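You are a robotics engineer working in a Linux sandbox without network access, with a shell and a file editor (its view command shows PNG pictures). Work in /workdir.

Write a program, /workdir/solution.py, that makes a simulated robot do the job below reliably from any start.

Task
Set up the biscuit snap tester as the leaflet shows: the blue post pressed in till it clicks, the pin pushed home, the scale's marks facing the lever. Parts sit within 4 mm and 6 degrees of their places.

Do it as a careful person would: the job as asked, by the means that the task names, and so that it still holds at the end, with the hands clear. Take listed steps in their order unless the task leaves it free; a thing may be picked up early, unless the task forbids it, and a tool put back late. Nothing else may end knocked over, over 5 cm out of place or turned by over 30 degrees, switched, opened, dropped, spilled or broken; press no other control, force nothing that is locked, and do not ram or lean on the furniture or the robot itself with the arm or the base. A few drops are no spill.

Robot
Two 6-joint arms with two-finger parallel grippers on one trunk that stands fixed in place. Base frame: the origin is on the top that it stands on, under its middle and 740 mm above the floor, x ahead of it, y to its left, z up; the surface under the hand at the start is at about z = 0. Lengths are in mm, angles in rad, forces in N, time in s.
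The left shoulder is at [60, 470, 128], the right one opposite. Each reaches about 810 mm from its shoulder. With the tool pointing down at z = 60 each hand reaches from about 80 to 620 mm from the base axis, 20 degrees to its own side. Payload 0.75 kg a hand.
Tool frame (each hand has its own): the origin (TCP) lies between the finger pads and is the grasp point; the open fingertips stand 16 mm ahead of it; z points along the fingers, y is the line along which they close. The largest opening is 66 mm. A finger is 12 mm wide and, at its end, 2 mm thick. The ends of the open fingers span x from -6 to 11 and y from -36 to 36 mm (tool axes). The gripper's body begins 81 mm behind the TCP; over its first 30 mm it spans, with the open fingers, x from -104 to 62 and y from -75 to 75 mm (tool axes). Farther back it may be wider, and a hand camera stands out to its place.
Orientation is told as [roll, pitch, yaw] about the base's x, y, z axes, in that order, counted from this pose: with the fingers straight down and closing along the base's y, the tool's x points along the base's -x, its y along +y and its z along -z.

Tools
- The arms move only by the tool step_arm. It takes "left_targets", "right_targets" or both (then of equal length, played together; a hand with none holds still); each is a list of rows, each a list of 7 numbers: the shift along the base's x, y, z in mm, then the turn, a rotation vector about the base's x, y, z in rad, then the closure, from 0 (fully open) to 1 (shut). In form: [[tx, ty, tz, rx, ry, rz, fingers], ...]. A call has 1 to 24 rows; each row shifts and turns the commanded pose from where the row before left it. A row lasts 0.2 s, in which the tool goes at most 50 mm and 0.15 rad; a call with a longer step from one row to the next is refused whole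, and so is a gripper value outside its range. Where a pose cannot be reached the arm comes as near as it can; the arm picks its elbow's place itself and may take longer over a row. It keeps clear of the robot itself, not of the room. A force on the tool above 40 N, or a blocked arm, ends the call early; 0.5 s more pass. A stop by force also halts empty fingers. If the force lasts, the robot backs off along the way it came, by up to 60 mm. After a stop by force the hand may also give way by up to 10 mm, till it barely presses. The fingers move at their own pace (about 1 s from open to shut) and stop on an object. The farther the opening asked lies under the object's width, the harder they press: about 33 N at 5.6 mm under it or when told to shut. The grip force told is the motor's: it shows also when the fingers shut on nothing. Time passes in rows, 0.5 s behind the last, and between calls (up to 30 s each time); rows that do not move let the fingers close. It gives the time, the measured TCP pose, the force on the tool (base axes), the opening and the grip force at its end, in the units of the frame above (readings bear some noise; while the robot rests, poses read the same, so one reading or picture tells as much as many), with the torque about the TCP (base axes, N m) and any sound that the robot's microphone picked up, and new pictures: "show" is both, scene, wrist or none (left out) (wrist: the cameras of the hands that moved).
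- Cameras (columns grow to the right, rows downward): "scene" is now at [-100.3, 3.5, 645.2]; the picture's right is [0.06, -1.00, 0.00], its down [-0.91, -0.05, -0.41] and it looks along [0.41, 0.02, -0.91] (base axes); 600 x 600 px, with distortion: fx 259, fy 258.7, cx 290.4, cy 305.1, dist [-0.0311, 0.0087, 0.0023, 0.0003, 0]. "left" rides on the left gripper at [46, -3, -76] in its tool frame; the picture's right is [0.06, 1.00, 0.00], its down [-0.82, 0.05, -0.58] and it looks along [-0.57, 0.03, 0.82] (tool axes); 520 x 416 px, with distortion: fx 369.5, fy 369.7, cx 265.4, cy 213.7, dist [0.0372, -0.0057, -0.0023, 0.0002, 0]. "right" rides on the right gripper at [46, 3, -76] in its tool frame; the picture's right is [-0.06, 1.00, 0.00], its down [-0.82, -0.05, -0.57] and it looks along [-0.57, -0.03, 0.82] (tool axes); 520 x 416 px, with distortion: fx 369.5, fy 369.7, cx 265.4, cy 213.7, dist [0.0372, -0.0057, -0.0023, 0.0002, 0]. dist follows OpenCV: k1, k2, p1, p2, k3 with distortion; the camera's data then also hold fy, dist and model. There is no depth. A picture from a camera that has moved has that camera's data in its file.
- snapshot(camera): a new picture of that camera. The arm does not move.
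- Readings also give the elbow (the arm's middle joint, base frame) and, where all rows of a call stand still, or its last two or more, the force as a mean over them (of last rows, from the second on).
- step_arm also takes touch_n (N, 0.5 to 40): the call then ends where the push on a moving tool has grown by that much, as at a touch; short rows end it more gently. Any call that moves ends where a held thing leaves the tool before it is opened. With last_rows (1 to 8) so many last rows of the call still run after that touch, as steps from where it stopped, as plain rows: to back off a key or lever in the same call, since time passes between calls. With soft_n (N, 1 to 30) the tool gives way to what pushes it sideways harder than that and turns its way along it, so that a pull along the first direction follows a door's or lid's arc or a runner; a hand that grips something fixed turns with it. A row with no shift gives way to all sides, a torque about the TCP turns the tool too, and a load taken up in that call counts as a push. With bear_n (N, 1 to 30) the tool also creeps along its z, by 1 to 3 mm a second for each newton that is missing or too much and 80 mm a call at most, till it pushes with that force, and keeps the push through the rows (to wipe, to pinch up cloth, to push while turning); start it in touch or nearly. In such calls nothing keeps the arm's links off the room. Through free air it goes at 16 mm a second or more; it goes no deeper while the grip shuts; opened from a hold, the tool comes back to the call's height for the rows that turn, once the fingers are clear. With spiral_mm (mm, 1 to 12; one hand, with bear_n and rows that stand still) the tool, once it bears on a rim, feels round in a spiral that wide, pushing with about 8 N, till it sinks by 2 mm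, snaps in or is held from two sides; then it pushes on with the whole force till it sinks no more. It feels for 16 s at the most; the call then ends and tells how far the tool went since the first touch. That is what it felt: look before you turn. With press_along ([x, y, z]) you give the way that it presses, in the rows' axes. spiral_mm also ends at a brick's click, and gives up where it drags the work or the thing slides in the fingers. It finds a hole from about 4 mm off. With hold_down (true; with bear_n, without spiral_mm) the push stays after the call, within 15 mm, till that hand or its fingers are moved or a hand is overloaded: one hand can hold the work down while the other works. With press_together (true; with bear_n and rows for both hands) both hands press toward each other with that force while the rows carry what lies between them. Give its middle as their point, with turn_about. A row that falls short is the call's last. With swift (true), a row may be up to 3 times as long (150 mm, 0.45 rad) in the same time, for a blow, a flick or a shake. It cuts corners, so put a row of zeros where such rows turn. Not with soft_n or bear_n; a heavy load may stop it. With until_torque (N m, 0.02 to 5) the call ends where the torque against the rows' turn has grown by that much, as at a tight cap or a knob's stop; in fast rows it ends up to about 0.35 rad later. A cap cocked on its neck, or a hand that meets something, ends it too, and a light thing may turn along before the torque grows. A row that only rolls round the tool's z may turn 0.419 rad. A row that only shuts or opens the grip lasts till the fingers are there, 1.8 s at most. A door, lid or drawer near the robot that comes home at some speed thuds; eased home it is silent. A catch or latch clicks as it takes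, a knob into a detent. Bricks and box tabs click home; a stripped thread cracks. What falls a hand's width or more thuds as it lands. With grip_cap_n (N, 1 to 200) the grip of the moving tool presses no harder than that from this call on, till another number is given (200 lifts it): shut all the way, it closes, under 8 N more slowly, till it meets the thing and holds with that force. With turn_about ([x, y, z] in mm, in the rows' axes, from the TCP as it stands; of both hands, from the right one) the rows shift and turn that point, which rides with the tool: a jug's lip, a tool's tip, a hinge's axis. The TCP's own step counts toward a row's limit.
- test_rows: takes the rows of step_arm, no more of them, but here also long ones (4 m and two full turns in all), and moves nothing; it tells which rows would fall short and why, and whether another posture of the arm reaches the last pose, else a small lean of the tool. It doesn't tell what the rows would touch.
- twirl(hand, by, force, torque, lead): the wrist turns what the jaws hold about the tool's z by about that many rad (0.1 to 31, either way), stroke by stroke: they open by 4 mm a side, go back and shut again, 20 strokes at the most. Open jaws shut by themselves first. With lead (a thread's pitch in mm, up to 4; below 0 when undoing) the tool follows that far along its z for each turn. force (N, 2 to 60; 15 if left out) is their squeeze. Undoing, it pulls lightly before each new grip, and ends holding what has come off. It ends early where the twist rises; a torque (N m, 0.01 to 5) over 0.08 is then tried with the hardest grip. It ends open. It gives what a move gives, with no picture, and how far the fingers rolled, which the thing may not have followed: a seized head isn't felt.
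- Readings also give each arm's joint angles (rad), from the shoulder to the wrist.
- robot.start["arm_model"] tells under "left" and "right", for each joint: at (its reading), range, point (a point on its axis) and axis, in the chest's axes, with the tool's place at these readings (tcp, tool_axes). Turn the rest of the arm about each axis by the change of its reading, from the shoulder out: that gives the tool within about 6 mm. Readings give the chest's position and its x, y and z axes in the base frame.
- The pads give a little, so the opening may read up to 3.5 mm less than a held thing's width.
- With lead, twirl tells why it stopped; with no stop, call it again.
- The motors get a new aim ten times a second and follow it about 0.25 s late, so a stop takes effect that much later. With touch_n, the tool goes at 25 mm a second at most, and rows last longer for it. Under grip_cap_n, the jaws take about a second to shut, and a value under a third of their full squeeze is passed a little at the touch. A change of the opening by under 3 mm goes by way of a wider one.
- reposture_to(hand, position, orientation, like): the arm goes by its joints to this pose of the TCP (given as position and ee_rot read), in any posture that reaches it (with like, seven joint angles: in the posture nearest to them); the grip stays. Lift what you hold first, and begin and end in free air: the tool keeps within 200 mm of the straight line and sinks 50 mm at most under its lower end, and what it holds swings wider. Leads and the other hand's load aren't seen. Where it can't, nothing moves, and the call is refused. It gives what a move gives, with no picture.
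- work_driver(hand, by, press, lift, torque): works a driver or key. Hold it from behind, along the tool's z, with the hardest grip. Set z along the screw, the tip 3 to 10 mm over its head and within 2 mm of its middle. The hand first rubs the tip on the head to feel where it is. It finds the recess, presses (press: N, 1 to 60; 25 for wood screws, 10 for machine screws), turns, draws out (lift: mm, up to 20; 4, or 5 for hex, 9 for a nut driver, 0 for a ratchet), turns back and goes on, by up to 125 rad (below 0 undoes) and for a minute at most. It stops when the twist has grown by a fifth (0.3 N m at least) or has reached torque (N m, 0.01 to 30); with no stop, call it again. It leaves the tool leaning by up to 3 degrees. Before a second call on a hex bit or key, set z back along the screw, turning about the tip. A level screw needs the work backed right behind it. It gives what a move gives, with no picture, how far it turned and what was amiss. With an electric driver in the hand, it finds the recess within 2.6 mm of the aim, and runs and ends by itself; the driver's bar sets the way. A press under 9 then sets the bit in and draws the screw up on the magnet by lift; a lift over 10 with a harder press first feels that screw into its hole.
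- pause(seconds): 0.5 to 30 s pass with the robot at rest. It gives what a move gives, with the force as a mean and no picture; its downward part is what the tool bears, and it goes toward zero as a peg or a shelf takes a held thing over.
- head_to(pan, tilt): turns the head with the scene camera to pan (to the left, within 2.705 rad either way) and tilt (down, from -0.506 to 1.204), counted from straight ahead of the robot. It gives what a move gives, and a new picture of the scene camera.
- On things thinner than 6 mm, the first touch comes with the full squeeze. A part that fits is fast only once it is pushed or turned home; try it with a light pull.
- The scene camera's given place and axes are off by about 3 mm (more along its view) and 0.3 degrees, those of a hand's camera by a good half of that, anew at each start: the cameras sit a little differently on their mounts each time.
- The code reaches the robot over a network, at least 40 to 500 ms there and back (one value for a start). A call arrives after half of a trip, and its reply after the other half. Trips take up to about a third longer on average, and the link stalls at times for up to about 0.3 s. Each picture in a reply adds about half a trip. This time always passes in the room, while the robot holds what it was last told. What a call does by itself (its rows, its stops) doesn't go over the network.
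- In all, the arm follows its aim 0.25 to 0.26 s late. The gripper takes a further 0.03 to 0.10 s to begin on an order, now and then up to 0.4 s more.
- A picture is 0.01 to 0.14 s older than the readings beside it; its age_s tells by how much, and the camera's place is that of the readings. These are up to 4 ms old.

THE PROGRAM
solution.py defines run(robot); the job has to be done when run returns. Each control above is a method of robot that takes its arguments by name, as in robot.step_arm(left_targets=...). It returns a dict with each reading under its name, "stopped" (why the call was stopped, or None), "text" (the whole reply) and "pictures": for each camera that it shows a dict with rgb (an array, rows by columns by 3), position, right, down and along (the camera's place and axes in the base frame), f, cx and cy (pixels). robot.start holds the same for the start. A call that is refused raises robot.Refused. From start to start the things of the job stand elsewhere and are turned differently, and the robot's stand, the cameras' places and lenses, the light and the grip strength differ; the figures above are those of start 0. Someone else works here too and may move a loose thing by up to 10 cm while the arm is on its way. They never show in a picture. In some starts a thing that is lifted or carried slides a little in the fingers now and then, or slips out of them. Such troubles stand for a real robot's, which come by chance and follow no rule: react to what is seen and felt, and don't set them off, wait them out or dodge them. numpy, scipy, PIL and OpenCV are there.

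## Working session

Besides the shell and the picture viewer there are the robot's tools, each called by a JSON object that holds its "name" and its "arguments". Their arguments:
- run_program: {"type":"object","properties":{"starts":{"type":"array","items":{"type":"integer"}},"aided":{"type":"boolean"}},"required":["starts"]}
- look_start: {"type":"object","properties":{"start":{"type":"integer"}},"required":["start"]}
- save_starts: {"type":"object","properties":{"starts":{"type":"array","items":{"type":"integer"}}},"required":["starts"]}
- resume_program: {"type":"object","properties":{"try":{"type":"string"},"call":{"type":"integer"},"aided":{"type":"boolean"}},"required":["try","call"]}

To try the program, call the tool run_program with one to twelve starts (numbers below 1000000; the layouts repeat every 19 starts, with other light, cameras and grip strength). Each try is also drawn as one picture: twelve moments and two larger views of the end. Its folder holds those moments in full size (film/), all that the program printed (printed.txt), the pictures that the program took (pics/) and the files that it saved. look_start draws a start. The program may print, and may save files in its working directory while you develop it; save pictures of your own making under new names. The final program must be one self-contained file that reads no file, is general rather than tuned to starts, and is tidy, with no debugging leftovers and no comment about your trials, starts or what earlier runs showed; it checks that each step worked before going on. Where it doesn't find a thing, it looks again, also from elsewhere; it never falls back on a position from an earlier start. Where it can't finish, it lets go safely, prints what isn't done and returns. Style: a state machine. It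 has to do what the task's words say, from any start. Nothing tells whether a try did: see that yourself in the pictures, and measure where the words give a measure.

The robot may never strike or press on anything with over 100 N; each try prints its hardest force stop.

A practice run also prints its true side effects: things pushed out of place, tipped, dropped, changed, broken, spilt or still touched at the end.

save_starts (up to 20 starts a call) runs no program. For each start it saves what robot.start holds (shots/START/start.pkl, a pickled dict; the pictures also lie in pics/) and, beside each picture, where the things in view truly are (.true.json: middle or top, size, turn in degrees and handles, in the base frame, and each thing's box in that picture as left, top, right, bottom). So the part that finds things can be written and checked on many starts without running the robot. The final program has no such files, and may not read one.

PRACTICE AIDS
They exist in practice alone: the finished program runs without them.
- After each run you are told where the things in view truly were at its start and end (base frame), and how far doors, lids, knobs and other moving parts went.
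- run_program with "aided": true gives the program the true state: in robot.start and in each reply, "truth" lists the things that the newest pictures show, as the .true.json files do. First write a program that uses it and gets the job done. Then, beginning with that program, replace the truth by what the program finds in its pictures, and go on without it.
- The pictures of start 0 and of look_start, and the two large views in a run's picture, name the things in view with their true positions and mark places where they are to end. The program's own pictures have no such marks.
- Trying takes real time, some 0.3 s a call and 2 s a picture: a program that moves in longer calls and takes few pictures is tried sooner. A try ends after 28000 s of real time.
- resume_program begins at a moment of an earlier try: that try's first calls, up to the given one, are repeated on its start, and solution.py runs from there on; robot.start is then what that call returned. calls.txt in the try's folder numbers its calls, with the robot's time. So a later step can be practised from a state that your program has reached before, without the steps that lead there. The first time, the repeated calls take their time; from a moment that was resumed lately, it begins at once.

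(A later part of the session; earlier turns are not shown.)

```bash
cd /workdir; cat src/00* src/10_math.py src/15_kinematics.py src/20_shapes.py 2>/dev/null
```

```text
"""Sets up the biscuit snap tester, part by part, in the leaflet's order.

Edge models of the parts are laid onto the camera pictures. One Kalman filter holds where the things are and how far
the arms' readings are off. The state machine at the end (Job) fetches, seats and checks each part.
"""
from contextlib import suppress
from copy import copy
from dataclasses import dataclass
from enum import Enum, auto
from functools import cache
from itertools import product

import cv2
import numpy as np
from scipy.spatial.transform import Rotation

X, Y, Z = np.eye(3)
DEG = np.pi / 180
DOWN = np.diag([-1.0, 1.0, -1.0])


# ---------------------------------------------------------------- poses (4 x 4, mm and rad)

def rot(vector):
    return cv2.Rodrigues(np.array(vector, float))[0]


def rotvec(matrix):
    return Rotation.from_matrix(matrix).as_rotvec()


def pose(position=(0, 0, 0), axes=np.eye(3)):
    T = np.eye(4)
    T[:3, :3], T[:3, 3] = axes, position
    return T


def turn(vector):
    return pose(axes=rot(vector))


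def skew(vector):
    return np.cross(np.eye(3), vector)


def inv(T):
    return np.linalg.inv(T)


def carry(T, points):
    """Points taken from the frame T into its parent frame."""
    return np.asarray(points) @ T[:3, :3].T + T[:3, 3]


def nudge(T, step):
    """T shifted by step[:3] and turned about its own origin by step[3:], in the parent's axes."""
    return pose(T[:3, 3] + step[:3], rot(step[3:]) @ T[:3, :3])


def raised(T, height):
    return pose(height * Z) @ T


def offset(T, origin):
    """The step that nudges origin to T."""
    return np.r_[T[:3, 3] - origin[:3, 3], rotvec(T[:3, :3] @ origin[:3, :3].T)]


def norm(vectors):
    return np.linalg.norm(vectors, axis=-1)


def unit(vectors):
    return vectors / np.maximum(norm(vectors), 1e-9)[..., None]


def ramp(value, low, high):
    return np.clip((value - low) / (high - low), 0, 1)


def spread(shift, angle):
    """Covariance of a pose from its deviations in mm and degrees."""
    return np.diag(np.r_[np.ones(3) * shift, np.ones(3) * angle * DEG] ** 2)


# ---------------------------------------------------------------- arm geometry

class Chain:
    """An arm's six joints: waist, shoulder, elbow, forearm roll, wrist pitch, wrist roll."""

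    CRANK, UPPER, FORE, HAND, REACH = 59.5, 300.0, 300.0, 200.0, 595.0
    AXES = (Z, Y, Y, Z, Y, Z)
    LOW = np.array([-2.2, -1.6, 0.1, -2.2, 0.25, -2.9])
    HIGH = np.array([2.2, 1.17, 2.9, 2.2, 2.12, 2.9])
    SPARE = np.array([0.1, 0.03, 0.1, 0.1, 0.06, 0.13])

    def __init__(self, shoulder):
        self.shoulder = np.array(shoulder, float)
        self.links = [pose(shift) for shift in
                      (self.shoulder, 0 * Z, (self.CRANK, 0, self.UPPER), self.FORE * Z, 0 * Z, 0 * Z, self.HAND * Z)]

    def frames(self, q, links):
        """The frame behind each joint, then the tool's."""
        frames = [np.eye(4)]
        for link, axis, angle in zip(links, self.AXES, q):
            frames.append(frames[-1] @ link @ turn(axis * angle))
        return frames[1:] + [frames[-1] @ links[-1]]

    def tool(self, q):
        return self.frames(q, self.links)[-1]

    def wrist(self, T):
        return T[..., :3, 3] - self.HAND * T[..., :3, 2] - self.shoulder

    def joints(self, T):
        """Joint angles for one tool pose or an array of them."""
        x, y, z = np.moveaxis(self.wrist(T), -1, 0)
        upper, crank = np.hypot(self.CRANK, self.UPPER), np.arctan2(self.CRANK, self.UPPER)
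        bend = np.arccos(np.clip((x * x + y * y + z * z - upper ** 2 - self.FORE ** 2) / (2 * upper * self.FORE), -1, 1))
        rise = np.arctan2(np.hypot(x, y), z) - np.arctan2(self.FORE * np.sin(bend), upper + self.FORE * np.cos(bend))
        waist, slope = np.arctan2(y, x), rise + bend
        across = np.stack([-np.sin(waist), np.cos(waist), 0 * waist], -1)
        along = np.stack([np.cos(waist) * np.sin(slope), np.sin(waist) * np.sin(slope), np.cos(slope)], -1)
        M = np.stack([np.cross(across, along), across, along], -2) @ T[..., :3, :3]
        return np.stack([waist, rise - crank, bend + crank, np.arctan2(M[..., 1, 2], M[..., 0, 2]),
                         np.arccos(np.clip(M[..., 2, 2], -1, 1)), np.arctan2(M[..., 2, 1], -M[..., 2, 0])], -1)

    def strain(self, T):
        """A cost that grows near the ends of the arm's reach and is infinite beyond them."""
        q, reach = self.joints(T), norm(self.wrist(T))
        room = np.minimum(q - self.LOW, self.HIGH - q).min(-1)
        cost = 2 * ramp(reach, 540, self.REACH) ** 2 + ramp(reach, 260, 180) + ramp(room, 0.2, 0)
        return np.where((room > 0) & (reach < self.REACH), cost, np.inf)

    def nearest(self, T):
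        """Joint angles that come as near to a tool pose as the arm can."""
        wrist = self.wrist(T)
        beyond = unit(wrist) * max(norm(wrist) - self.REACH - 4, 0)
        return np.clip(self.joints(pose(-beyond) @ T), self.LOW - self.SPARE, self.HIGH + self.SPARE)


# ---------------------------------------------------------------- shapes

class Block:
    """A box; with an axis, the cylinder that fills it. A hollow one is cut out of the others."""

    def __init__(self, xs, ys, zs, axis=None, fillet=0.0, hollow=False, colour=None, corner=None):
        self.low, self.high = np.array([s if np.ndim(s) else (-s / 2, s / 2) for s in (xs, ys, zs)], float).T
        self.middle, self.half = (self.low + self.high) / 2, (self.high - self.low) / 2
        self.axis, self.fillet, self.hollow, self.colour = axis, fillet, hollow, colour
        self.corner = fillet if corner is None else corner

    def distance(self, points):
        d = np.abs(points - self.middle)
        if self.axis is None:
            d = d - self.half
        else:
            a, b, c = np.roll([0, 1, 2], -self.axis)
            d = np.stack([d[..., a] - self.half[a], np.hypot(d[..., b], d[..., c]) - self.half[b]], -1)
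        return norm(np.maximum(d, 0)) + np.minimum(d.max(-1), 0)

    def span(self, eye, rays, grow):
        """Where the rays eye + t * ray, t from 0 to 1, enter and leave the block."""
        half, eye = np.maximum(self.half + grow, 0.01), eye - self.middle
        rays = np.where(np.abs(rays) < 1e-9, 1e-9, rays)
        t0, t1 = (-half - eye) / rays, (half - eye) / rays
        enter, leave = np.minimum(t0, t1).max(1), np.maximum(t0, t1).min(1)
        if self.axis is not None:
            flat = np.arange(3) != self.axis
            a, b = (rays[:, flat] ** 2).sum(1), rays[:, flat] @ eye[flat]
            root = np.sqrt(np.maximum(b * b - a * (eye[flat] @ eye[flat] - half[flat][0] ** 2), 0))
            enter, leave = np.maximum(enter, (-b - root) / a), np.minimum(leave, (root - b) / a)
        return np.maximum(enter, 0), np.minimum(leave, 1)

    def rims(self, pitch):
        """Points on the edges, each with the normals of its two faces and its fillet."""
        axes = np.eye(3)
        if self.axis is not None:
            a, b, c = np.roll([0, 1, 2], -self.axis)
            for end in (axes[a], -axes[a]):
                for angle in np.linspace(0, 2 * np.pi, max(24, int(6.3 * self.half[b] / pitch)), endpoint=False):
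                    out = np.cos(angle) * axes[b] + np.sin(angle) * axes[c]
                    yield self.middle + (out + end) * self.half, out, end, self.fillet
            return
        for a, b, c in ((0, 1, 2), (1, 2, 0), (2, 0, 1)):
            length = max(self.half[a] - max(0.8, self.fillet if a == 2 else self.corner), 0)
            for u in (axes[b], -axes[b]):
                for w in (axes[c], -axes[c]):
                    for along in np.linspace(-length, length, max(2, int(2 * self.half[a] / pitch + 0.4))):
                        yield (self.middle + along * axes[a] + (u + w) * self.half, u, w,
                               self.corner if a == 2 else self.fillet)


class Wedge:
    """A box that tapers along z: two sections, each given as (z, xs, ys)."""

    axis, hollow = None, False

    def __init__(self, first, second, colour=None):
        self.colour = colour
        self.corners = np.array([[(xs[i], ys[j], z) for i, j in ((0, 0), (1, 0), (1, 1), (0, 1))]
                                 for z, xs, ys in (first, second)], float)
        a, b = self.corners
        self.low, self.high = self.corners.min((0, 1)), self.corners.max((0, 1))
        self.normals = np.r_[unit(np.cross(np.roll(a, -1, 0) - a, b - a)), [-Z, Z]]
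        self.levels = (self.normals * np.r_[a, a[:1], b[:1]]).sum(1)

    def distance(self, points):
        beyond = norm(np.maximum(np.maximum(self.low - points, points - self.high), 0))
        faces = (points @ self.normals.T - self.levels).max(-1)
        return np.where(beyond > 0, np.maximum(faces, beyond), faces)

    def span(self, eye, rays, grow):
        rate = rays @ self.normals.T
        t = (self.levels + grow - self.normals @ eye) / np.where(np.abs(rate) < 1e-9, 1e-9, rate)
        return np.where(rate <= -1e-9, t, 0).max(1).clip(0), np.where(rate > -1e-9, t, 1).min(1).clip(None, 1)

    def rims(self, pitch):
        (a, b), n = self.corners, self.normals
        for i in range(4):
            for start, end, u, w in ((a[i], b[i], n[(i - 1) % 4], n[i]), (a[i], a[(i + 1) % 4], n[i], n[4]),
                                     (b[i], b[(i + 1) % 4], n[i], n[5])):
                for point in np.linspace(start, end, int(norm(end - start) / pitch) + 2)[1:-1]:
                    yield point, u, w, 0.0


class Shape:
    """A thing made of blocks, with the edges that a camera can see of it."""

    PITCH = 1.5

    def __init__(self, colour, *blocks):
        self.colour = colour
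        self.solids = [b for b in blocks if not b.hollow]
        self.hollows = [b for b in blocks if b.hollow]
        self.low = np.min([b.low for b in self.solids], 0)
        self.high = np.max([b.high for b in self.solids], 0)
        self.middle, self.radius = (self.low + self.high) / 2, norm(self.high - self.low) / 2
        rims = [rim + (b.colour or colour,) for b in blocks for rim in b.rims(self.PITCH)]
        point, u, w, fillet, colours = (np.array(column) for column in zip(*rims))
        signs = np.array([(1, 1), (1, -1), (-1, 1), (-1, -1)])
        filled = np.stack([self.holds(point + 0.2 * (a * u + b * w)) for a, b in signs], 1)
        keep = filled.sum(1) == 1
        sign = -signs[filled.argmax(1)]
        self.point, self.fillet, self.colours = point[keep], fillet[keep], colours[keep]
        self.u, self.w = (u * sign[:, :1])[keep], (w * sign[:, 1:])[keep]
        self.flanks = [b for b in self.solids if b.axis is not None]

    def distance(self, points):
        return np.min([b.distance(points) for b in self.solids], 0)

    def holds(self, points):
        inside = self.distance(points) < 0
        for block in self.hollows:
            inside &= block.distance(points) > 0
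        return inside

    def hides(self, eye, points, grow):
        rays, hidden = points - eye, np.zeros(len(points), bool)
        gaps = [b.span(eye, rays, 0.3 - min(grow, 0)) for b in self.hollows]
        for block in self.solids:
            enter, leave = block.span(eye, rays, min(grow, 0) if gaps else grow)
            depth = leave - enter
            for a, b in gaps:
                depth = depth - np.maximum(np.minimum(b, leave) - np.maximum(a, enter), 0)
            hidden |= depth > 1e-4
        return hidden

    def outline(self, eye):
        """Visible edge points with their tangents, outward normals, colours and whether they are contours."""
        sight = unit(eye - self.point)
        a, b = (self.u * sight).sum(1), (self.w * sight).sum(1)
        seen, contour = np.maximum(a, b) > 0.05, np.minimum(a, b) < 0.05
        out = unit(np.where(contour[:, None], np.abs(b)[:, None] * self.u + np.abs(a)[:, None] * self.w,
                            self.u + self.w))
        point = self.point + self.fillet[:, None] * (out - self.u - self.w)
        rows = [[v[seen] for v in (point, np.cross(self.u, self.w), out, self.colours, contour)]]
        for block in self.flanks:
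            axis, radius = np.eye(3)[block.axis], block.half[block.axis - 1]
            toward = (eye - block.middle) * (1 - axis)
            lean = min(radius / max(norm(toward), 1e-6), 1)
            along = np.arange(1 - block.half[block.axis], block.half[block.axis] - 0.9, self.PITCH)
            for side in (1, -1) if lean < 1 else ():
                out = lean * unit(toward) + side * np.sqrt(1 - lean ** 2) * np.cross(axis, unit(toward))
                rows.append([block.middle + radius * out + along[:, None] * axis]
                            + [np.repeat([v], len(along), 0) for v in (axis, out, block.colour or self.colour, True)])
        rows = [np.concatenate(column) for column in zip(*rows)]
        free = ~self.hides(eye, rows[0] + 0.9 * rows[2], -0.3)
        return [column[free] for column in rows]
```

```bash
cd /workdir; cat src/21_models.py src/22_parts.py
```

```text
def pocket(x, y, length, width):
    return Block((x - length / 2, x + length / 2), (y - width / 2, y + width / 2), (8, 20), hollow=True)


def prong(xs, ys, foot, top, chamfer):
    inset = [(a + chamfer + 0.05, b - chamfer - 0.05) for a, b in (xs, ys)]
    return Block(xs, ys, (foot, top - chamfer)), Wedge((top - chamfer, xs, ys), (top, *inset))


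def fork(length, width, floor, top):
    xs = (-length / 2, length / 2)
    return (Block(length, width, (0, floor)), *prong(xs, (-width / 2, -6.8), floor, top, 1.9),
            *prong(xs, (6.8, width / 2), floor, top, 1.9))


def disc(width, height):
    return Shape("brass", Block(width, width, (0, height), axis=2), Block(9.7, 9.7, (0, height), axis=2, hollow=True))


@cache
def fingers(width):
    near = width / 2
    return Shape("dark", *(Wedge((-60, (-14.5, 26.8), sorted((s * near, s * (near + 22.2)))),
                                 (16.3, (-1.6, 8.4), sorted((s * near, s * (near + 2))))) for s in (1, -1)))


SHAPES = {
    "base": Shape("white", Block(310, 120, (0, 20)), pocket(-115, 0, 27, 33), pocket(0, 0, 71, 39),
                  pocket(0, 31, 45, 13), pocket(0, -31, 45, 13), pocket(68, 0, 17, 29), pocket(118, 44, 45, 17)),
    "cup": Shape("white", Block(70, 38, (0, 28), fillet=1.2, corner=4),
                 Block(64, 32, (3, 28), hollow=True, fillet=1.2, corner=1.5)),
    "support": Shape("red", Block(44, 12, (0, 40)), *prong((-22, -15.7), (-6, 6), 40, 45, 1.4),
                     *prong((15.7, 22), (-6, 6), 40, 45, 1.4)),
    "guide": Shape("green", *fork(16, 28, 48.7, 85)),
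    "pivot": Shape("blue", *fork(26, 32, 62.5, 87), Block(8.9, 32, (67.55, 76.45), axis=1, hollow=True)),
    "scale": Shape("white", Block(44, 16, (0, 21), fillet=0.3), Block(44, 6, (21, 100), fillet=0.8)),
    "biscuit": Shape("wood", Block(29, 82, (0, 11), fillet=1.8, corner=2)),
    "rest": Shape("wood", Block(60, 100, (0, 3)), Block(16, 56, (3, 13))),
    "lever": Shape("metal", Block((-117.7, 119.5), 12, 18), Block((-139.5, -117.7), 26, 18, colour="dark"),
                   Block((119.5, 139.5), 20, 18), Wedge((-21, (8.5, 14.5), (-6, 6)), (-9, (3, 20), (-6, 6)), "dark"),
                   Block((125, 134), 9, 18, axis=2, hollow=True), Block((-108, -99), 12, 9, axis=1, hollow=True)),
    "pin": Shape("brass", Block(18, (-16, 0), 18, axis=1, fillet=1.2),
                 Block(7.8, (0, 38), 7.8, axis=1, fillet=2.7, colour="metal")),
    "holder": Shape("wood", Block(200, 120, (0, 18)), Block((41.5, 50.5), (-34.5, -25.5), (3, 18), axis=2, hollow=True),
                    Block((-81, -67), (21, 49), (18, 34)), Block((67, 81), (21, 49), (18, 34)),
                    Block((-75, -55), (-38, -8), (18, 30))),
    "carrier": Shape("dark", Block(52, 52, (12, 16), axis=2), Block(8, 8, (16, 60), axis=2, fillet=2.7, colour="metal"),
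                     Block(8, 8, (0, 12), axis=2, colour="metal")),
    "large": disc(50, 12), "medium": disc(37, 11.8), "small": disc(28, 10.6),
    "leaflet": Shape("white", Wedge((0, (-210, 210), (-100, 97)), (265, (-210, 210), (34, 39)))),
    "mast": Shape("metal", Block(112, 112, (0, 60), axis=2), Block(80, 80, (60, 115), axis=2),
                  Wedge((115, (-30, 22), (-22, 22)), (560, (-150, -100), (-18, 18)))),
    "stand": Shape("dark", Block((-200, 40), 204, (0, 20)), Block(210, 210, (0, 20), axis=2),
                   Block(150, 150, (20, 80), axis=2), Block(110, 110, (80, 160), axis=2)),
}
CRADLES = {"holder": {"lever": (3.5, 35, 43), "pin": (-65, -42, 34)}, "rest": {"biscuit": (0, 0, 13.3)}}
RED_BAND = np.array(list(product(range(-15, 16, 6), [-3], (30, 35, 40))))  # on the scale's marked side


# ---------------------------------------------------------------- how the parts are held and where they go

PAD_X, TIP_Z = 3.4, 16.3  # the fingers' middle line and their ends in the tool frame
LEANS = (-45, -35, -25, -15, -5, 5, 12, 19, 26, 33, 39, 45)


@dataclass
class Hold:
    """A way to hold a part: the tool's pose in the part's frame, the width gripped, and how poor a hold it is."""

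    T: np.ndarray
    width: float
    cost: float


def holds(width, point, depths, yaws=(0,), back=0.0, cost=0.0, leans=LEANS):
    """Holds whose fingers pass through a point, at every lean; a lean above zero lowers the camera."""
    return [Hold(pose(point, rot(Z * yaw * DEG) @ DOWN) @ pose(back * X, rot(-Y * lean * DEG))
                 @ pose((-PAD_X, 0, depth - TIP_Z)), width, cost + 0.08 * (max(depths) - depth))
            for yaw, lean, depth in product(yaws, leans, depths)]


def rightings(width, heights, depth, yaw=0):
    """Holds for a part that has fallen over."""
    return [hold for z in heights for hold in holds(width, (0, 0, z), (depth,), (yaw,), 0, 1.5, (-90, -45, 45, 90))]


def spins(axis, count):
    return np.array([turn(axis * 2 * np.pi * k / count) for k in range(count)])


@dataclass
class Kind:
    """A kind of part: the turns that leave it the same, and its holds."""

    twins: np.ndarray
    holds: list


KINDS = {
    "cup": Kind(spins(Z, 2), holds(38, (0, 0, 23), (6, 4), back=14)),
    "support": Kind(spins(Z, 2), holds(12, (0, 0, 35), (5,), back=6) + holds(44, (0, 0, 32), (10,), (90,), cost=0.4)),
    "guide": Kind(spins(Z, 2), holds(28, (0, 0, 52), (16,)) + holds(16, (0, 0, 40), (12,), (90,), cost=0.2)
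                  + rightings(28, (10, 25, 42), 2.5) + rightings(16, (10, 36), 7, 90)),
    "pivot": Kind(spins(Z, 2), holds(32, (0, 0, 52), (16,)) + holds(26, (0, 0, 50), (14,), (90,), cost=0.2)
                  + rightings(32, (10, 25, 45), 7) + rightings(26, (10, 45), 10, 90)),
    "biscuit": Kind(spins(Z, 2), holds(29, (0, 0, 5.5), (9, 3), (90,))),
    "lever": Kind(spins(Z, 1), holds(12, (-35, 0, 0), (11,), (0, 180))),
    "pin": Kind(spins(Y, 36), holds(18, (0, -10, 0), (5,), (90,))),
    "scale": Kind(spins(Z, 1), holds(6, (0, 0, 68), (16,), (0, 180), back=8)
                  + holds(44, (0, 0, 65), (16,), (90, 270), cost=0.4)),
    "carrier": Kind(spins(Z, 24), holds(8, (0, 0, 38), (14,))),
    "large": Kind(spins(Z, 24), holds(50, (0, 0, 6), (4.5, 3, 1.5))),
    "medium": Kind(spins(Z, 24), holds(37, (0, 0, 6), (4.5, 3, 1.5))),
    "small": Kind(spins(Z, 24), holds(28, (0, 0, 6), (4.5, 3, 1.5))),
}


@dataclass
class Step:
    """A step of the leaflet: a part, the thing that takes it, its seat there, and its way in from the first touch."""

    part: str
    host: str
    seat: tuple
    depth: float
    marks: tuple = ()  # seated parts to steer by, besides the base
    way: tuple = (0, 0, -1)


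STEPS = (
    Step("cup", "base", (0, 0, 8), 12),
    Step("support 1", "base", (0, 31, 8), 12, ("cup",)),
    Step("support 2", "base", (0, -31, 8), 12, ("cup", "support 1")),
    Step("guide", "base", (68, 0, 8), 12, ("support 1", "support 2")),
    Step("pivot", "base", (-115, 0, 8), 12),
    Step("biscuit", "base", (0, 0, 48), 5, ("support 1", "support 2", "guide")),
    Step("lever", "base", (-11.5, 0, 80), 24, ("pivot", "guide", "support 1", "support 2")),
    Step("pin", "pivot", (0, -16, 72), 38, ("pivot", "lever"), (0, 1, 0)),
    Step("scale", "base", (118, 44, 8), 12, ("guide",)),
    Step("carrier", "lever", (129.5, 0, -3), 12, ("guide", "scale", "lever")),
    Step("large", "carrier", (0, 0, 16), 44, ("guide", "scale", "carrier")),
    Step("medium", "carrier", (0, 0, 28), 32, ("guide", "scale", "large")),
    Step("small", "carrier", (0, 0, 39.8), 20.2, ("guide", "scale", "large", "medium")),
)
THINGS = ("base", "leaflet", "holder", "rest", "cup", "scale", "pivot", "guide", "support 1", "support 2",
          "large", "medium", "small", "carrier", "lever", "pin", "biscuit")  # the easiest to find come first


def kind_of(name):
    return name.split()[0]


@cache
def hand_balls(opening):
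    """Balls (x, y, z, radius) in the tool frame that cover the fingers, the gripper, its camera and the wrist."""
    balls = [(*(a + (b - a) * share), 0.7 + 5 * share) for finger in fingers(opening).solids
             for b, a in zip(*finger.corners) for share in (0, 0.1, 0.2, 0.35, 0.5, 0.65, 0.8, 1)]
    balls += [(x, y, -88, 17) for x in (-12, 22) for y in range(-60, 61, 20)]
    balls += [(x, y, z, 17) for x in (-89, -68, -45) for y in (-12, 12) for z in (-98, -125)]
    balls += [(50, y, z, 17) for y in (-10, 10) for z in (-86, -105)]
    return np.array(balls + [(0, 0, z, 38) for z in (-130, -165, -200)])


@cache
def part_balls(kind):
    points = SHAPES[kind].point
    _, first = np.unique(np.round(points / 7), axis=0, return_index=True)
    return np.c_[points[first], np.zeros(len(first))]


def resting(kind, *tilts):
    """The poses in which a part lies on the table when tilted by these rotation vectors (degrees)."""
    poses = [turn(np.array(tilt) * DEG) for tilt in tilts]
    return [pose(-Z * carry(T, SHAPES[kind].point)[:, 2].min()) @ T for T in poses]


RESTS = {
    "cup": resting("cup", 0 * X, 90 * X, 90 * Y),
    "support": resting("support", 0 * X, 90 * X, 90 * Y),
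    "guide": resting("guide", 0 * X, 90 * Y, 90 * X),
    "pivot": resting("pivot", 0 * X, 90 * Y, 90 * X),
    "lever": resting("lever", -4.6 * Y),
    "pin": resting("pin", -7.5 * X, 90 * X),
    "scale": resting("scale", 0 * X, 93.6 * X, -93.6 * X),
    "carrier": resting("carrier", 0 * X, 28.6 * X, 116.6 * X),
}
RESTS.update({kind: [np.eye(4)] for kind in SHAPES if kind not in RESTS})


def headings(kind, rest, pitch):
    """A resting pose turned about the vertical in steps of pitch degrees, without repeats."""
    twins = KINDS[kind].twins if kind in KINDS else spins(Z, 1)
    repeats = ((rest @ twins)[:, 2, :3] @ rest[2, :3] > 0.9999).sum()
    return [turn(Z * angle * DEG) @ rest for angle in np.arange(0, 359 / repeats if repeats < 5 else 1, pitch)]
```

```bash
cd /workdir; cat src/30_vision.py src/40_belief.py src/45_world.py
```

```text
# ---------------------------------------------------------------- pictures

class Picture:
    """A camera picture, freed of its colour cast, with the maps that the searches use."""

    # hue, its tolerance, the usual least saturation, the least of a pale face
    HUES = {"red": (2, 13, 0.36, 0.2), "green": (135, 55, 0.28, 0.1), "blue": (218, 25, 0.34, 0.14),
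            "brass": (50, 18, 0.45, 0.3), "wood": (33, 15, 0.26, 0.22)}
    BINS = 8

    def __init__(self, data):
        rgb = np.asarray(data["rgb"], np.float32)[..., :3]
        few = rgb[::4, ::4].reshape(-1, 3)
        grey = few[(few.min(1) > 0.68 * few.max(1)) & (few.min(1) > 15) & (few.max(1) < 245)]
        cast = np.median(grey / grey.mean(1, keepdims=True), 0) if len(grey) > 200 else np.ones(3)
        self.rgb = cv2.GaussianBlur(rgb / cast.astype(np.float32), (0, 0), 0.6)
        self.size = np.array(rgb.shape[1::-1])
        self.focal = np.array([data["f"], data.get("fy", data["f"])])
        self.centre = np.array([data["cx"], data["cy"]])
        self.lens = np.array(data.get("dist", np.zeros(5)), float)
        self.maps = {}

    def halved(self):
        half = copy(self)
        half.rgb, half.focal, half.centre, half.maps = cv2.pyrDown(self.rgb), self.focal / 2, self.centre / 2, {}
        half.size = np.array(half.rgb.shape[1::-1])
        return half

    def project(self, points):
        depth = np.maximum(points[..., 2], 1.0)
        x, y = np.clip(points[..., 0] / depth, -2, 2), np.clip(points[..., 1] / depth, -2, 2)
        k1, k2, p1, p2, k3 = self.lens
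        r = x * x + y * y
        return np.stack([x * k + 2 * p1 * x * y + p2 * (r + 2 * x * x),
                         y * k + 2 * p2 * x * y + p1 * (r + 2 * y * y)], -1) * self.focal + self.centre

    def within(self, pixels, border=3):
        return np.all((pixels >= border) & (pixels < self.size - border), -1)

    def colour(self, name, pale=False):
        """How well each pixel suits a colour, from 0 to 1. Glossy faces that mirror something bright look pale."""
        if (name, pale) not in self.maps:
            hue, saturation, value = cv2.split(cv2.cvtColor(self.rgb + 3, cv2.COLOR_RGB2HSV))
            if name in self.HUES:
                middle, width, least, palest = self.HUES[name]
                slack = 3 / (saturation + 0.01) if pale else 0
                fit = (ramp(np.abs((hue - middle + 180) % 360 - 180) - slack, 1.3 * width, 0.8 * width)
                       * ramp(saturation / (palest if pale else least), 0.65, 1.15))
            else:
                table = np.percentile(value[::4, ::4], 35)
                fit = {"white": ramp(saturation, 0.38, 0.25) * ramp(value, 0.9 * min(table, 60), 1.5 * min(table, 60)),
                       "dark": ramp(saturation, 0.38, 0.25) * ramp(value, 150, 100),
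                       "metal": np.ones_like(value)}[name]
            self.maps[name, pale] = fit.astype(np.float32)
        return self.maps[name, pale]

    def edges(self):
        """For each direction, how near each pixel is to an edge with that normal."""
        if "edges" not in self.maps:
            gx, gy = (cv2.Sobel(self.rgb, cv2.CV_32F, *d, scale=1 / 8) for d in ((1, 0), (0, 1)))
            layers = np.stack([contrast(gx * np.cos(a) + gy * np.sin(a), self.rgb)
                               for a in np.arange(self.BINS, dtype=np.float32) * np.pi / self.BINS])
            best = layers.max(0) + 1e-6
            layers = (best / (best + 0.04) * ramp(layers / best, 0.75, 0.93)).astype(np.float32)
            self.maps["edges"] = np.stack([cv2.GaussianBlur(cv2.dilate(v, np.ones((3, 3))), (0, 0), 1.2) for v in layers])
        return self.maps["edges"]


def contrast(slope, rgb):
    """Edge strength from a colour slope: relative to the brightness, with changes of hue counting more."""
    light = slope.mean(-1)
    tint = ((slope - light[..., None]) ** 2).sum(-1)
    return np.sqrt(light ** 2 + 2 * tint) / (rgb.mean(-1) + 25)


def sample(image, pixels):
    pixels = pixels.astype(np.float32)
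    return cv2.remap(image, pixels[..., 0], pixels[..., 1], cv2.INTER_LINEAR, borderMode=cv2.BORDER_REPLICATE)


class Outline:
    """The edges of a shape at the pose T (camera frame) as they should show in a picture."""

    def __init__(self, picture, shape, T, screens=(), most=500):
        self.picture, self.T = picture, T
        rows = shape.outline(inv(T)[:3, 3])
        points = carry(T, rows[0])
        pixels = picture.project(points)
        along = picture.project(points + 0.1 * rows[1] @ T[:3, :3].T) - pixels
        length = norm(along) * 10 * shape.PITCH
        keep = np.flatnonzero(picture.within(pixels) & (points[:, 2] > 20) & (length > 0.1))
        for screen, place, grow in screens:
            back = inv(place)
            keep = keep[~screen.hides(back[:3, 3], carry(back, points[keep]), grow)]
        self.share = len(keep) / max(len(points), 1)
        length = np.minimum(length[keep], 5)
        self.length = length.sum()
        step = max(self.length / most, 1.0)
        keep = keep[np.flatnonzero(np.diff(np.r_[0, np.cumsum(length) // step]))]
        self.weight = self.length / max(len(keep), 1)
        self.local, self.tangent, out, self.colours, self.contour = (column[keep] for column in rows)
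        self.pixels, self.normal = pixels[keep], unit(along[keep, ::-1] * [1, -1])
        outward = picture.project(points[keep] + 0.1 * out @ T[:3, :3].T) - self.pixels
        self.normal *= np.where((outward * self.normal).sum(1) < 0, -1, 1)[:, None]

    def slopes(self, T):
        """How far each edge point lies along its normal at the pose T, and how that changes with T."""
        points = carry(T, self.local)
        moved = ((self.picture.project(points) - self.pixels) * self.normal).sum(1)
        n = self.normal * self.picture.focal / points[:, 2:]
        n = np.c_[n, -(n * points[:, :2]).sum(1) / points[:, 2]]
        return moved, np.c_[n, np.cross(points - T[:3, 3], n)]

    def tint(self, pixels, pale):
        """How well the picture has each edge's own colour at these pixels (one row for each edge point)."""
        fit = np.ones(pixels.shape[:2], np.float32)
        for name in set(self.colours):
            rows = self.colours == name
            fit[rows] = sample(self.picture.colour(name, pale), pixels[rows])
        return fit

    def crossings(self, reach):
        """Edges of the picture along each normal: their distances and their credit."""
        steps = np.arange(-reach - 3, reach + 3.1, 0.5)
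        line = self.pixels[:, None] + steps[:, None] * self.normal[:, None]
        side = (self.normal[:, ::-1] * [1, -1])[:, None] * min(self.weight / 2.5, 1.5)
        rgb = sum(sample(self.picture.rgb, line + k * side) for k in (-1, 0, 1)) / 3
        slope = rgb[:, 6:-4] - rgb[:, 4:-6]
        sharp = contrast(slope, np.zeros(3))
        before, here, after = sharp[:, :-2], sharp[:, 1:-1], sharp[:, 2:]
        peak = (here > before) & (here >= after)
        where = steps[6:-6] + 0.25 * peak * (after - before) / np.maximum(2 * here - before - after, 1e-9)
        strength = contrast(slope, rgb[:, 5:-5])[:, 1:-1]
        inner, outer = self.tint(line[:, 2:-10], True), self.tint(line[:, 11:-1], False)
        vivid = (np.isin(self.colours, ("red", "green", "blue", "brass")) & self.contour)[:, None]
        credit = strength ** 2 / (strength ** 2 + 0.022 ** 2) * (0.15 + 0.85 * inner) * (1 - 0.5 * vivid * outer)
        return where, credit * peak

    def best_shift(self, axes, reach):
        """The shift in the plane of two axes (camera frame, mm) that lays the outline best on the edges, and its score."""
        picture, rows = self.picture, slice(None, None, max(len(self.pixels) // 100, 1))
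        points, normal, colours = carry(self.T, self.local[rows]), self.normal[rows], self.colours[rows]
        pitch = 2 * points[:, 2].mean() / picture.focal[0]
        count = int(np.clip(reach / pitch, 3, 30))
        shifts = np.array(list(product(range(-count, count + 1), repeat=2))) @ axes * pitch
        at = picture.project((points[:, None] + shifts).astype(np.float32))
        layer = np.round(np.arctan2(normal[:, 1], normal[:, 0]) * picture.BINS / np.pi).astype(int) % picture.BINS
        u, v = np.clip(at + 0.5, 0, picture.size - 1).astype(int).transpose(2, 0, 1)
        tint = np.ones(u.shape, np.float32)
        for name in set(colours):
            same = colours == name
            tint[same] = sample(picture.colour(name, True), at[same] - 1.5 * normal[same, None])
        score = np.where(picture.within(at, 0), picture.edges()[layer[:, None], v, u] * (0.2 + 0.8 * tint), 0.3)
        score = np.average(score, 0, np.where(self.contour[rows], 1, 0.5)) - 0.04 * (norm(shifts) / count / pitch) ** 2
        return shifts[score.argmax()], score.max()


class Match:
    """A shape laid onto a picture's edges, starting at T and held to a prior pose by its covariance."""

    SWELL = 0.3  # pixels by which blur may widen or narrow a whole contour

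    def __init__(self, picture, shape, T, prior, cov, screens, widths=(3.0, 1.6, 0.9, 0.7)):
        self.T, self.score, self.length, self.share, self.surprise = T, 0.0, 0.0, 0.0, 0.0
        stiffness = np.linalg.inv(cov)
        for width in widths:
            outline = Outline(picture, shape, T, screens)
            if len(outline.pixels) < 12:
                return
            where, credit = outline.crossings(np.ceil(2.5 * width))
            trust = np.where(outline.contour, 1, 0.4) * outline.weight / 4
            for _ in range(4):
                moved, J = outline.slopes(T)
                gap = where - moved[:, None]
                near = credit * np.exp(-0.5 * (gap / width) ** 2)
                vote = (near * credit) ** 2
                miss = (vote * gap).sum(1) / (vote.sum(1) + 1e-12)
                weight = trust * near.max(1) / (near.max(1) + 0.15) / max(width, 0.8) ** 2
                swell = weight * outline.contour
                shared = J.T @ swell / (swell.sum() + 1 / self.SWELL ** 2)
                self.information = J.T @ (J * weight[:, None]) - np.outer(shared, J.T @ swell)
                self.pull = J.T @ (weight * miss) - shared * (swell @ miss)
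                step = np.linalg.solve(self.information + stiffness, self.pull - stiffness @ offset(T, prior))
                self.T, T = T, nudge(T, step)
        self.outline, self.miss, self.weight = outline, miss, weight
        self.hits = (credit * np.exp(-0.5 * (gap / 1.1) ** 2)).max(1)
        self.score, self.length, self.share = np.average(self.hits, weights=trust), outline.length, outline.share
        self.surprise = offset(self.T, prior) @ stiffness @ offset(self.T, prior)

    @property
    def merit(self):
        return self.score - 0.003 * self.surprise


def match(picture, shape, prior, cov, screens=()):
    """The best match of a shape near a prior pose (camera frame), searched as widely as cov asks."""
    best = Match(picture, shape, prior, prior, cov, screens)
    outline = Outline(picture, shape, prior, screens)
    if len(outline.pixels) < 12:
        return best
    draws = np.random.default_rng(0).standard_normal((24, 6)) @ np.linalg.cholesky(cov).T
    moves = np.array([picture.project(carry(nudge(prior, d), outline.local)) - outline.pixels for d in draws])
    sway = np.sqrt((moves.mean(1) ** 2).sum(1).mean())
    warp = np.sqrt(((moves - moves.mean(1, keepdims=True)) ** 2).sum(2).mean())
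    if sway + warp < 2.5:
        return best
    seeds = []
    for draw in [np.zeros(6)] + list(draws[:int(np.clip(4 * (warp - 1), 0, 24))]):
        T = nudge(prior, draw)
        middle, wanted = carry(T, outline.local.mean(0)), carry(prior, outline.local.mean(0))
        T[:3, 3] += wanted * middle[2] / wanted[2] - middle
        trial = Outline(picture, shape, T, screens, 200)
        if len(trial.pixels) >= 12:
            shift, score = trial.best_shift(np.array([X, Y]), 2.5 * sway * middle[2] / picture.focal[0])
            seeds.append((score, pose(shift) @ T))
    seeds.sort(key=lambda seed: -seed[0])
    return max([best] + [Match(picture, shape, T, prior, cov, screens, (4.0, 2.5, 1.5, 0.9, 0.7)) for _, T in seeds[:4]],
               key=lambda m: m.merit)


def camera_pose(data):
    left, _, right = np.linalg.svd(np.array([data["right"], data["down"], data["along"]]).T)
    return pose(data["position"], left @ right)


# ---------------------------------------------------------------- what is known

class Belief:
    """The poses of a tree of named frames, with one joint covariance. The frame None is the robot's base frame."""

    def __init__(self):
        self.parent, self.local, self.drive, self.rows = {}, {}, {}, {}
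        self.cov = np.zeros((0, 0))

    def put(self, name, parent, T, cov):
        """Sets a frame anew, forgetting what was known of it."""
        if name not in self.rows:
            self.rows[name] = slice(len(self.cov), len(self.cov) + 6)
            self.cov = np.pad(self.cov, (0, 6))
        rows = self.rows[name]
        self.cov[rows], self.cov[:, rows] = 0, 0
        self.cov[rows, rows] = cov
        self.parent[name], self.local[name], self.drive[name] = parent, T, np.eye(4)

    def pose(self, name, frame=None):
        if frame is not None:
            return inv(self.pose(frame)) @ self.pose(name)
        return np.eye(4) if name is None else self.pose(self.parent[name]) @ self.local[name] @ self.drive[name]

    def slopes(self, name, frame):
        """How the pose of one frame in another changes with the errors of all frames."""
        H = np.zeros((6, len(self.cov)))
        point, back = self.pose(name)[:3, 3], self.pose(frame)[:3, :3].T
        for node, sign in ((name, 1), (frame, -1)):
            while node is not None:
                above = self.pose(self.parent[node])
                R, arm = back @ above[:3, :3], back @ ((above @ self.local[node])[:3, 3] - point)
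                H[:, self.rows[node]] += sign * np.block([[R, skew(arm) @ R], [0 * R, R]])
                node = self.parent[node]
        return H

    def doubt(self, name, frame):
        H = self.slopes(name, frame)
        return H @ self.cov @ H.T

    def loosen(self, name, cov):
        self.cov[self.rows[name], self.rows[name]] += cov

    def fade(self, name, keep, cov):
        """Lets a passing error die away toward zero, with cov as its usual size."""
        rows = self.rows[name]
        self.local[name] = nudge(np.eye(4), keep * offset(self.local[name], np.eye(4)))
        self.cov[rows] *= keep
        self.cov[:, rows] *= keep
        self.loosen(name, (1 - keep ** 2) * cov)

    def attach(self, name, parent):
        """Lets a frame ride on another from now on."""
        change = np.eye(len(self.cov))
        change[self.rows[name]] = self.slopes(name, parent)
        self.cov = change @ self.cov @ change.T
        self.local[name], self.parent[name] = self.pose(name, parent), parent

    def fuse(self, name, frame, seen, information, pull=0):
        """Takes in a measurement of one frame's pose in another."""
        start, step = dict(self.local), np.zeros(len(self.cov))
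        for _ in range(3):
            H = self.slopes(name, frame)
            gain = self.cov @ H.T @ np.linalg.inv(np.eye(6) + information @ H @ self.cov @ H.T)
            step = gain @ (pull + information @ (offset(seen, self.pose(name, frame)) + H @ step))
            self.local = {node: nudge(start[node], step[rows]) for node, rows in self.rows.items()}
        self.cov = self.cov - gain @ information @ H @ self.cov
        self.cov = (self.cov + self.cov.T) / 2


class World(Belief):
    """The belief, with the shapes of the things in it."""

    FLOORS = ("base", "holder", "rest")  # flat things that a part may come to lie on

    def __init__(self):
        super().__init__()
        self.missing = set(THINGS)
        for name in ("mast", "head") + THINGS:
            self.put(name, None, pose(300 * X * (name in THINGS)), spread(0, 0))
        self.put("scene", "head", np.eye(4), spread((3, 3, 5), 0.35))
        for cradle, riders in CRADLES.items():
            for name, place in riders.items():
                self.put(name, cradle, pose(place), spread((2, 2, 0.5), (0.7, 0.7, 1.5 if name == "lever" else 6)))
                self.missing.discard(name)

    def known(self, name):
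        return name is None or (name not in self.missing and self.known(self.parent[name]))

    def things(self, skip=()):
        return [name for name in self.rows if kind_of(name) in SHAPES and name not in skip and self.known(name)]

    def laden(self, name):
        """The shape of a thing together with the parts that lie on it."""
        shape = SHAPES[kind_of(name)]
        riders = [(SHAPES[kind_of(other)], self.local[other][:3, 3]) for other in THINGS
                  if self.parent[other] == name and other not in self.missing]
        blocks = [Block(*zip(b.low + place, b.high + place), b.axis, colour=b.colour or rider.colour)
                  for rider, place in riders for b in rider.solids]
        return Shape(shape.colour, *shape.solids, *shape.hollows, *blocks) if blocks else shape

    def seat(self, step):
        return self.pose(step.host) @ pose(step.seat)

    def middle(self, name):
        return carry(self.pose(name), SHAPES[kind_of(name)].middle)

    def stand(self, name, T, shift, angle):
        """Puts a thing on the table, known to within a shift (mm) and a turn (degrees)."""
        self.put(name, None, T, spread((shift, shift, 0.15), (0.1, 0.1, angle)))
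        self.missing.discard(name)

    def floor(self, point):
        """The height of what a part would lie on at this place."""
        boards = [(SHAPES[name].solids[0], self.pose(name)) for name in self.things() if name in self.FLOORS]
        return max([0] + [board.high[2] for board, T in boards if board.distance(carry(inv(T), (*point[:2], 1))) < 0])

    def room(self, poses, balls, skip=(), enough=40.0):
        """For each pose, the least gap between the balls that ride on it and the things, up to enough."""
        poses = np.asarray(poses)
        points = balls[:, :3] @ np.swapaxes(poses[..., :3, :3], -1, -2) + poses[..., None, :3, 3]
        radii = np.broadcast_to(balls[:, 3], points.shape[:-1])
        gaps = np.full(radii.shape, enough)
        for name in self.things(skip):
            shape, local = SHAPES[kind_of(name)], carry(inv(self.pose(name)), points)
            near = np.maximum(shape.low - local, local - shape.high).max(-1) < gaps + radii
            if near.any():
                gaps[near] = np.minimum(gaps[near], shape.distance(local[near]) - radii[near])
        return gaps.min(-1)


def lowest(poses, balls):
    """For each pose, the height over the table of the balls that ride on it."""
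    return (poses[..., 2, :3] @ balls[:, :3].T - balls[:, 3]).min(-1) + poses[..., 2, 3]
```

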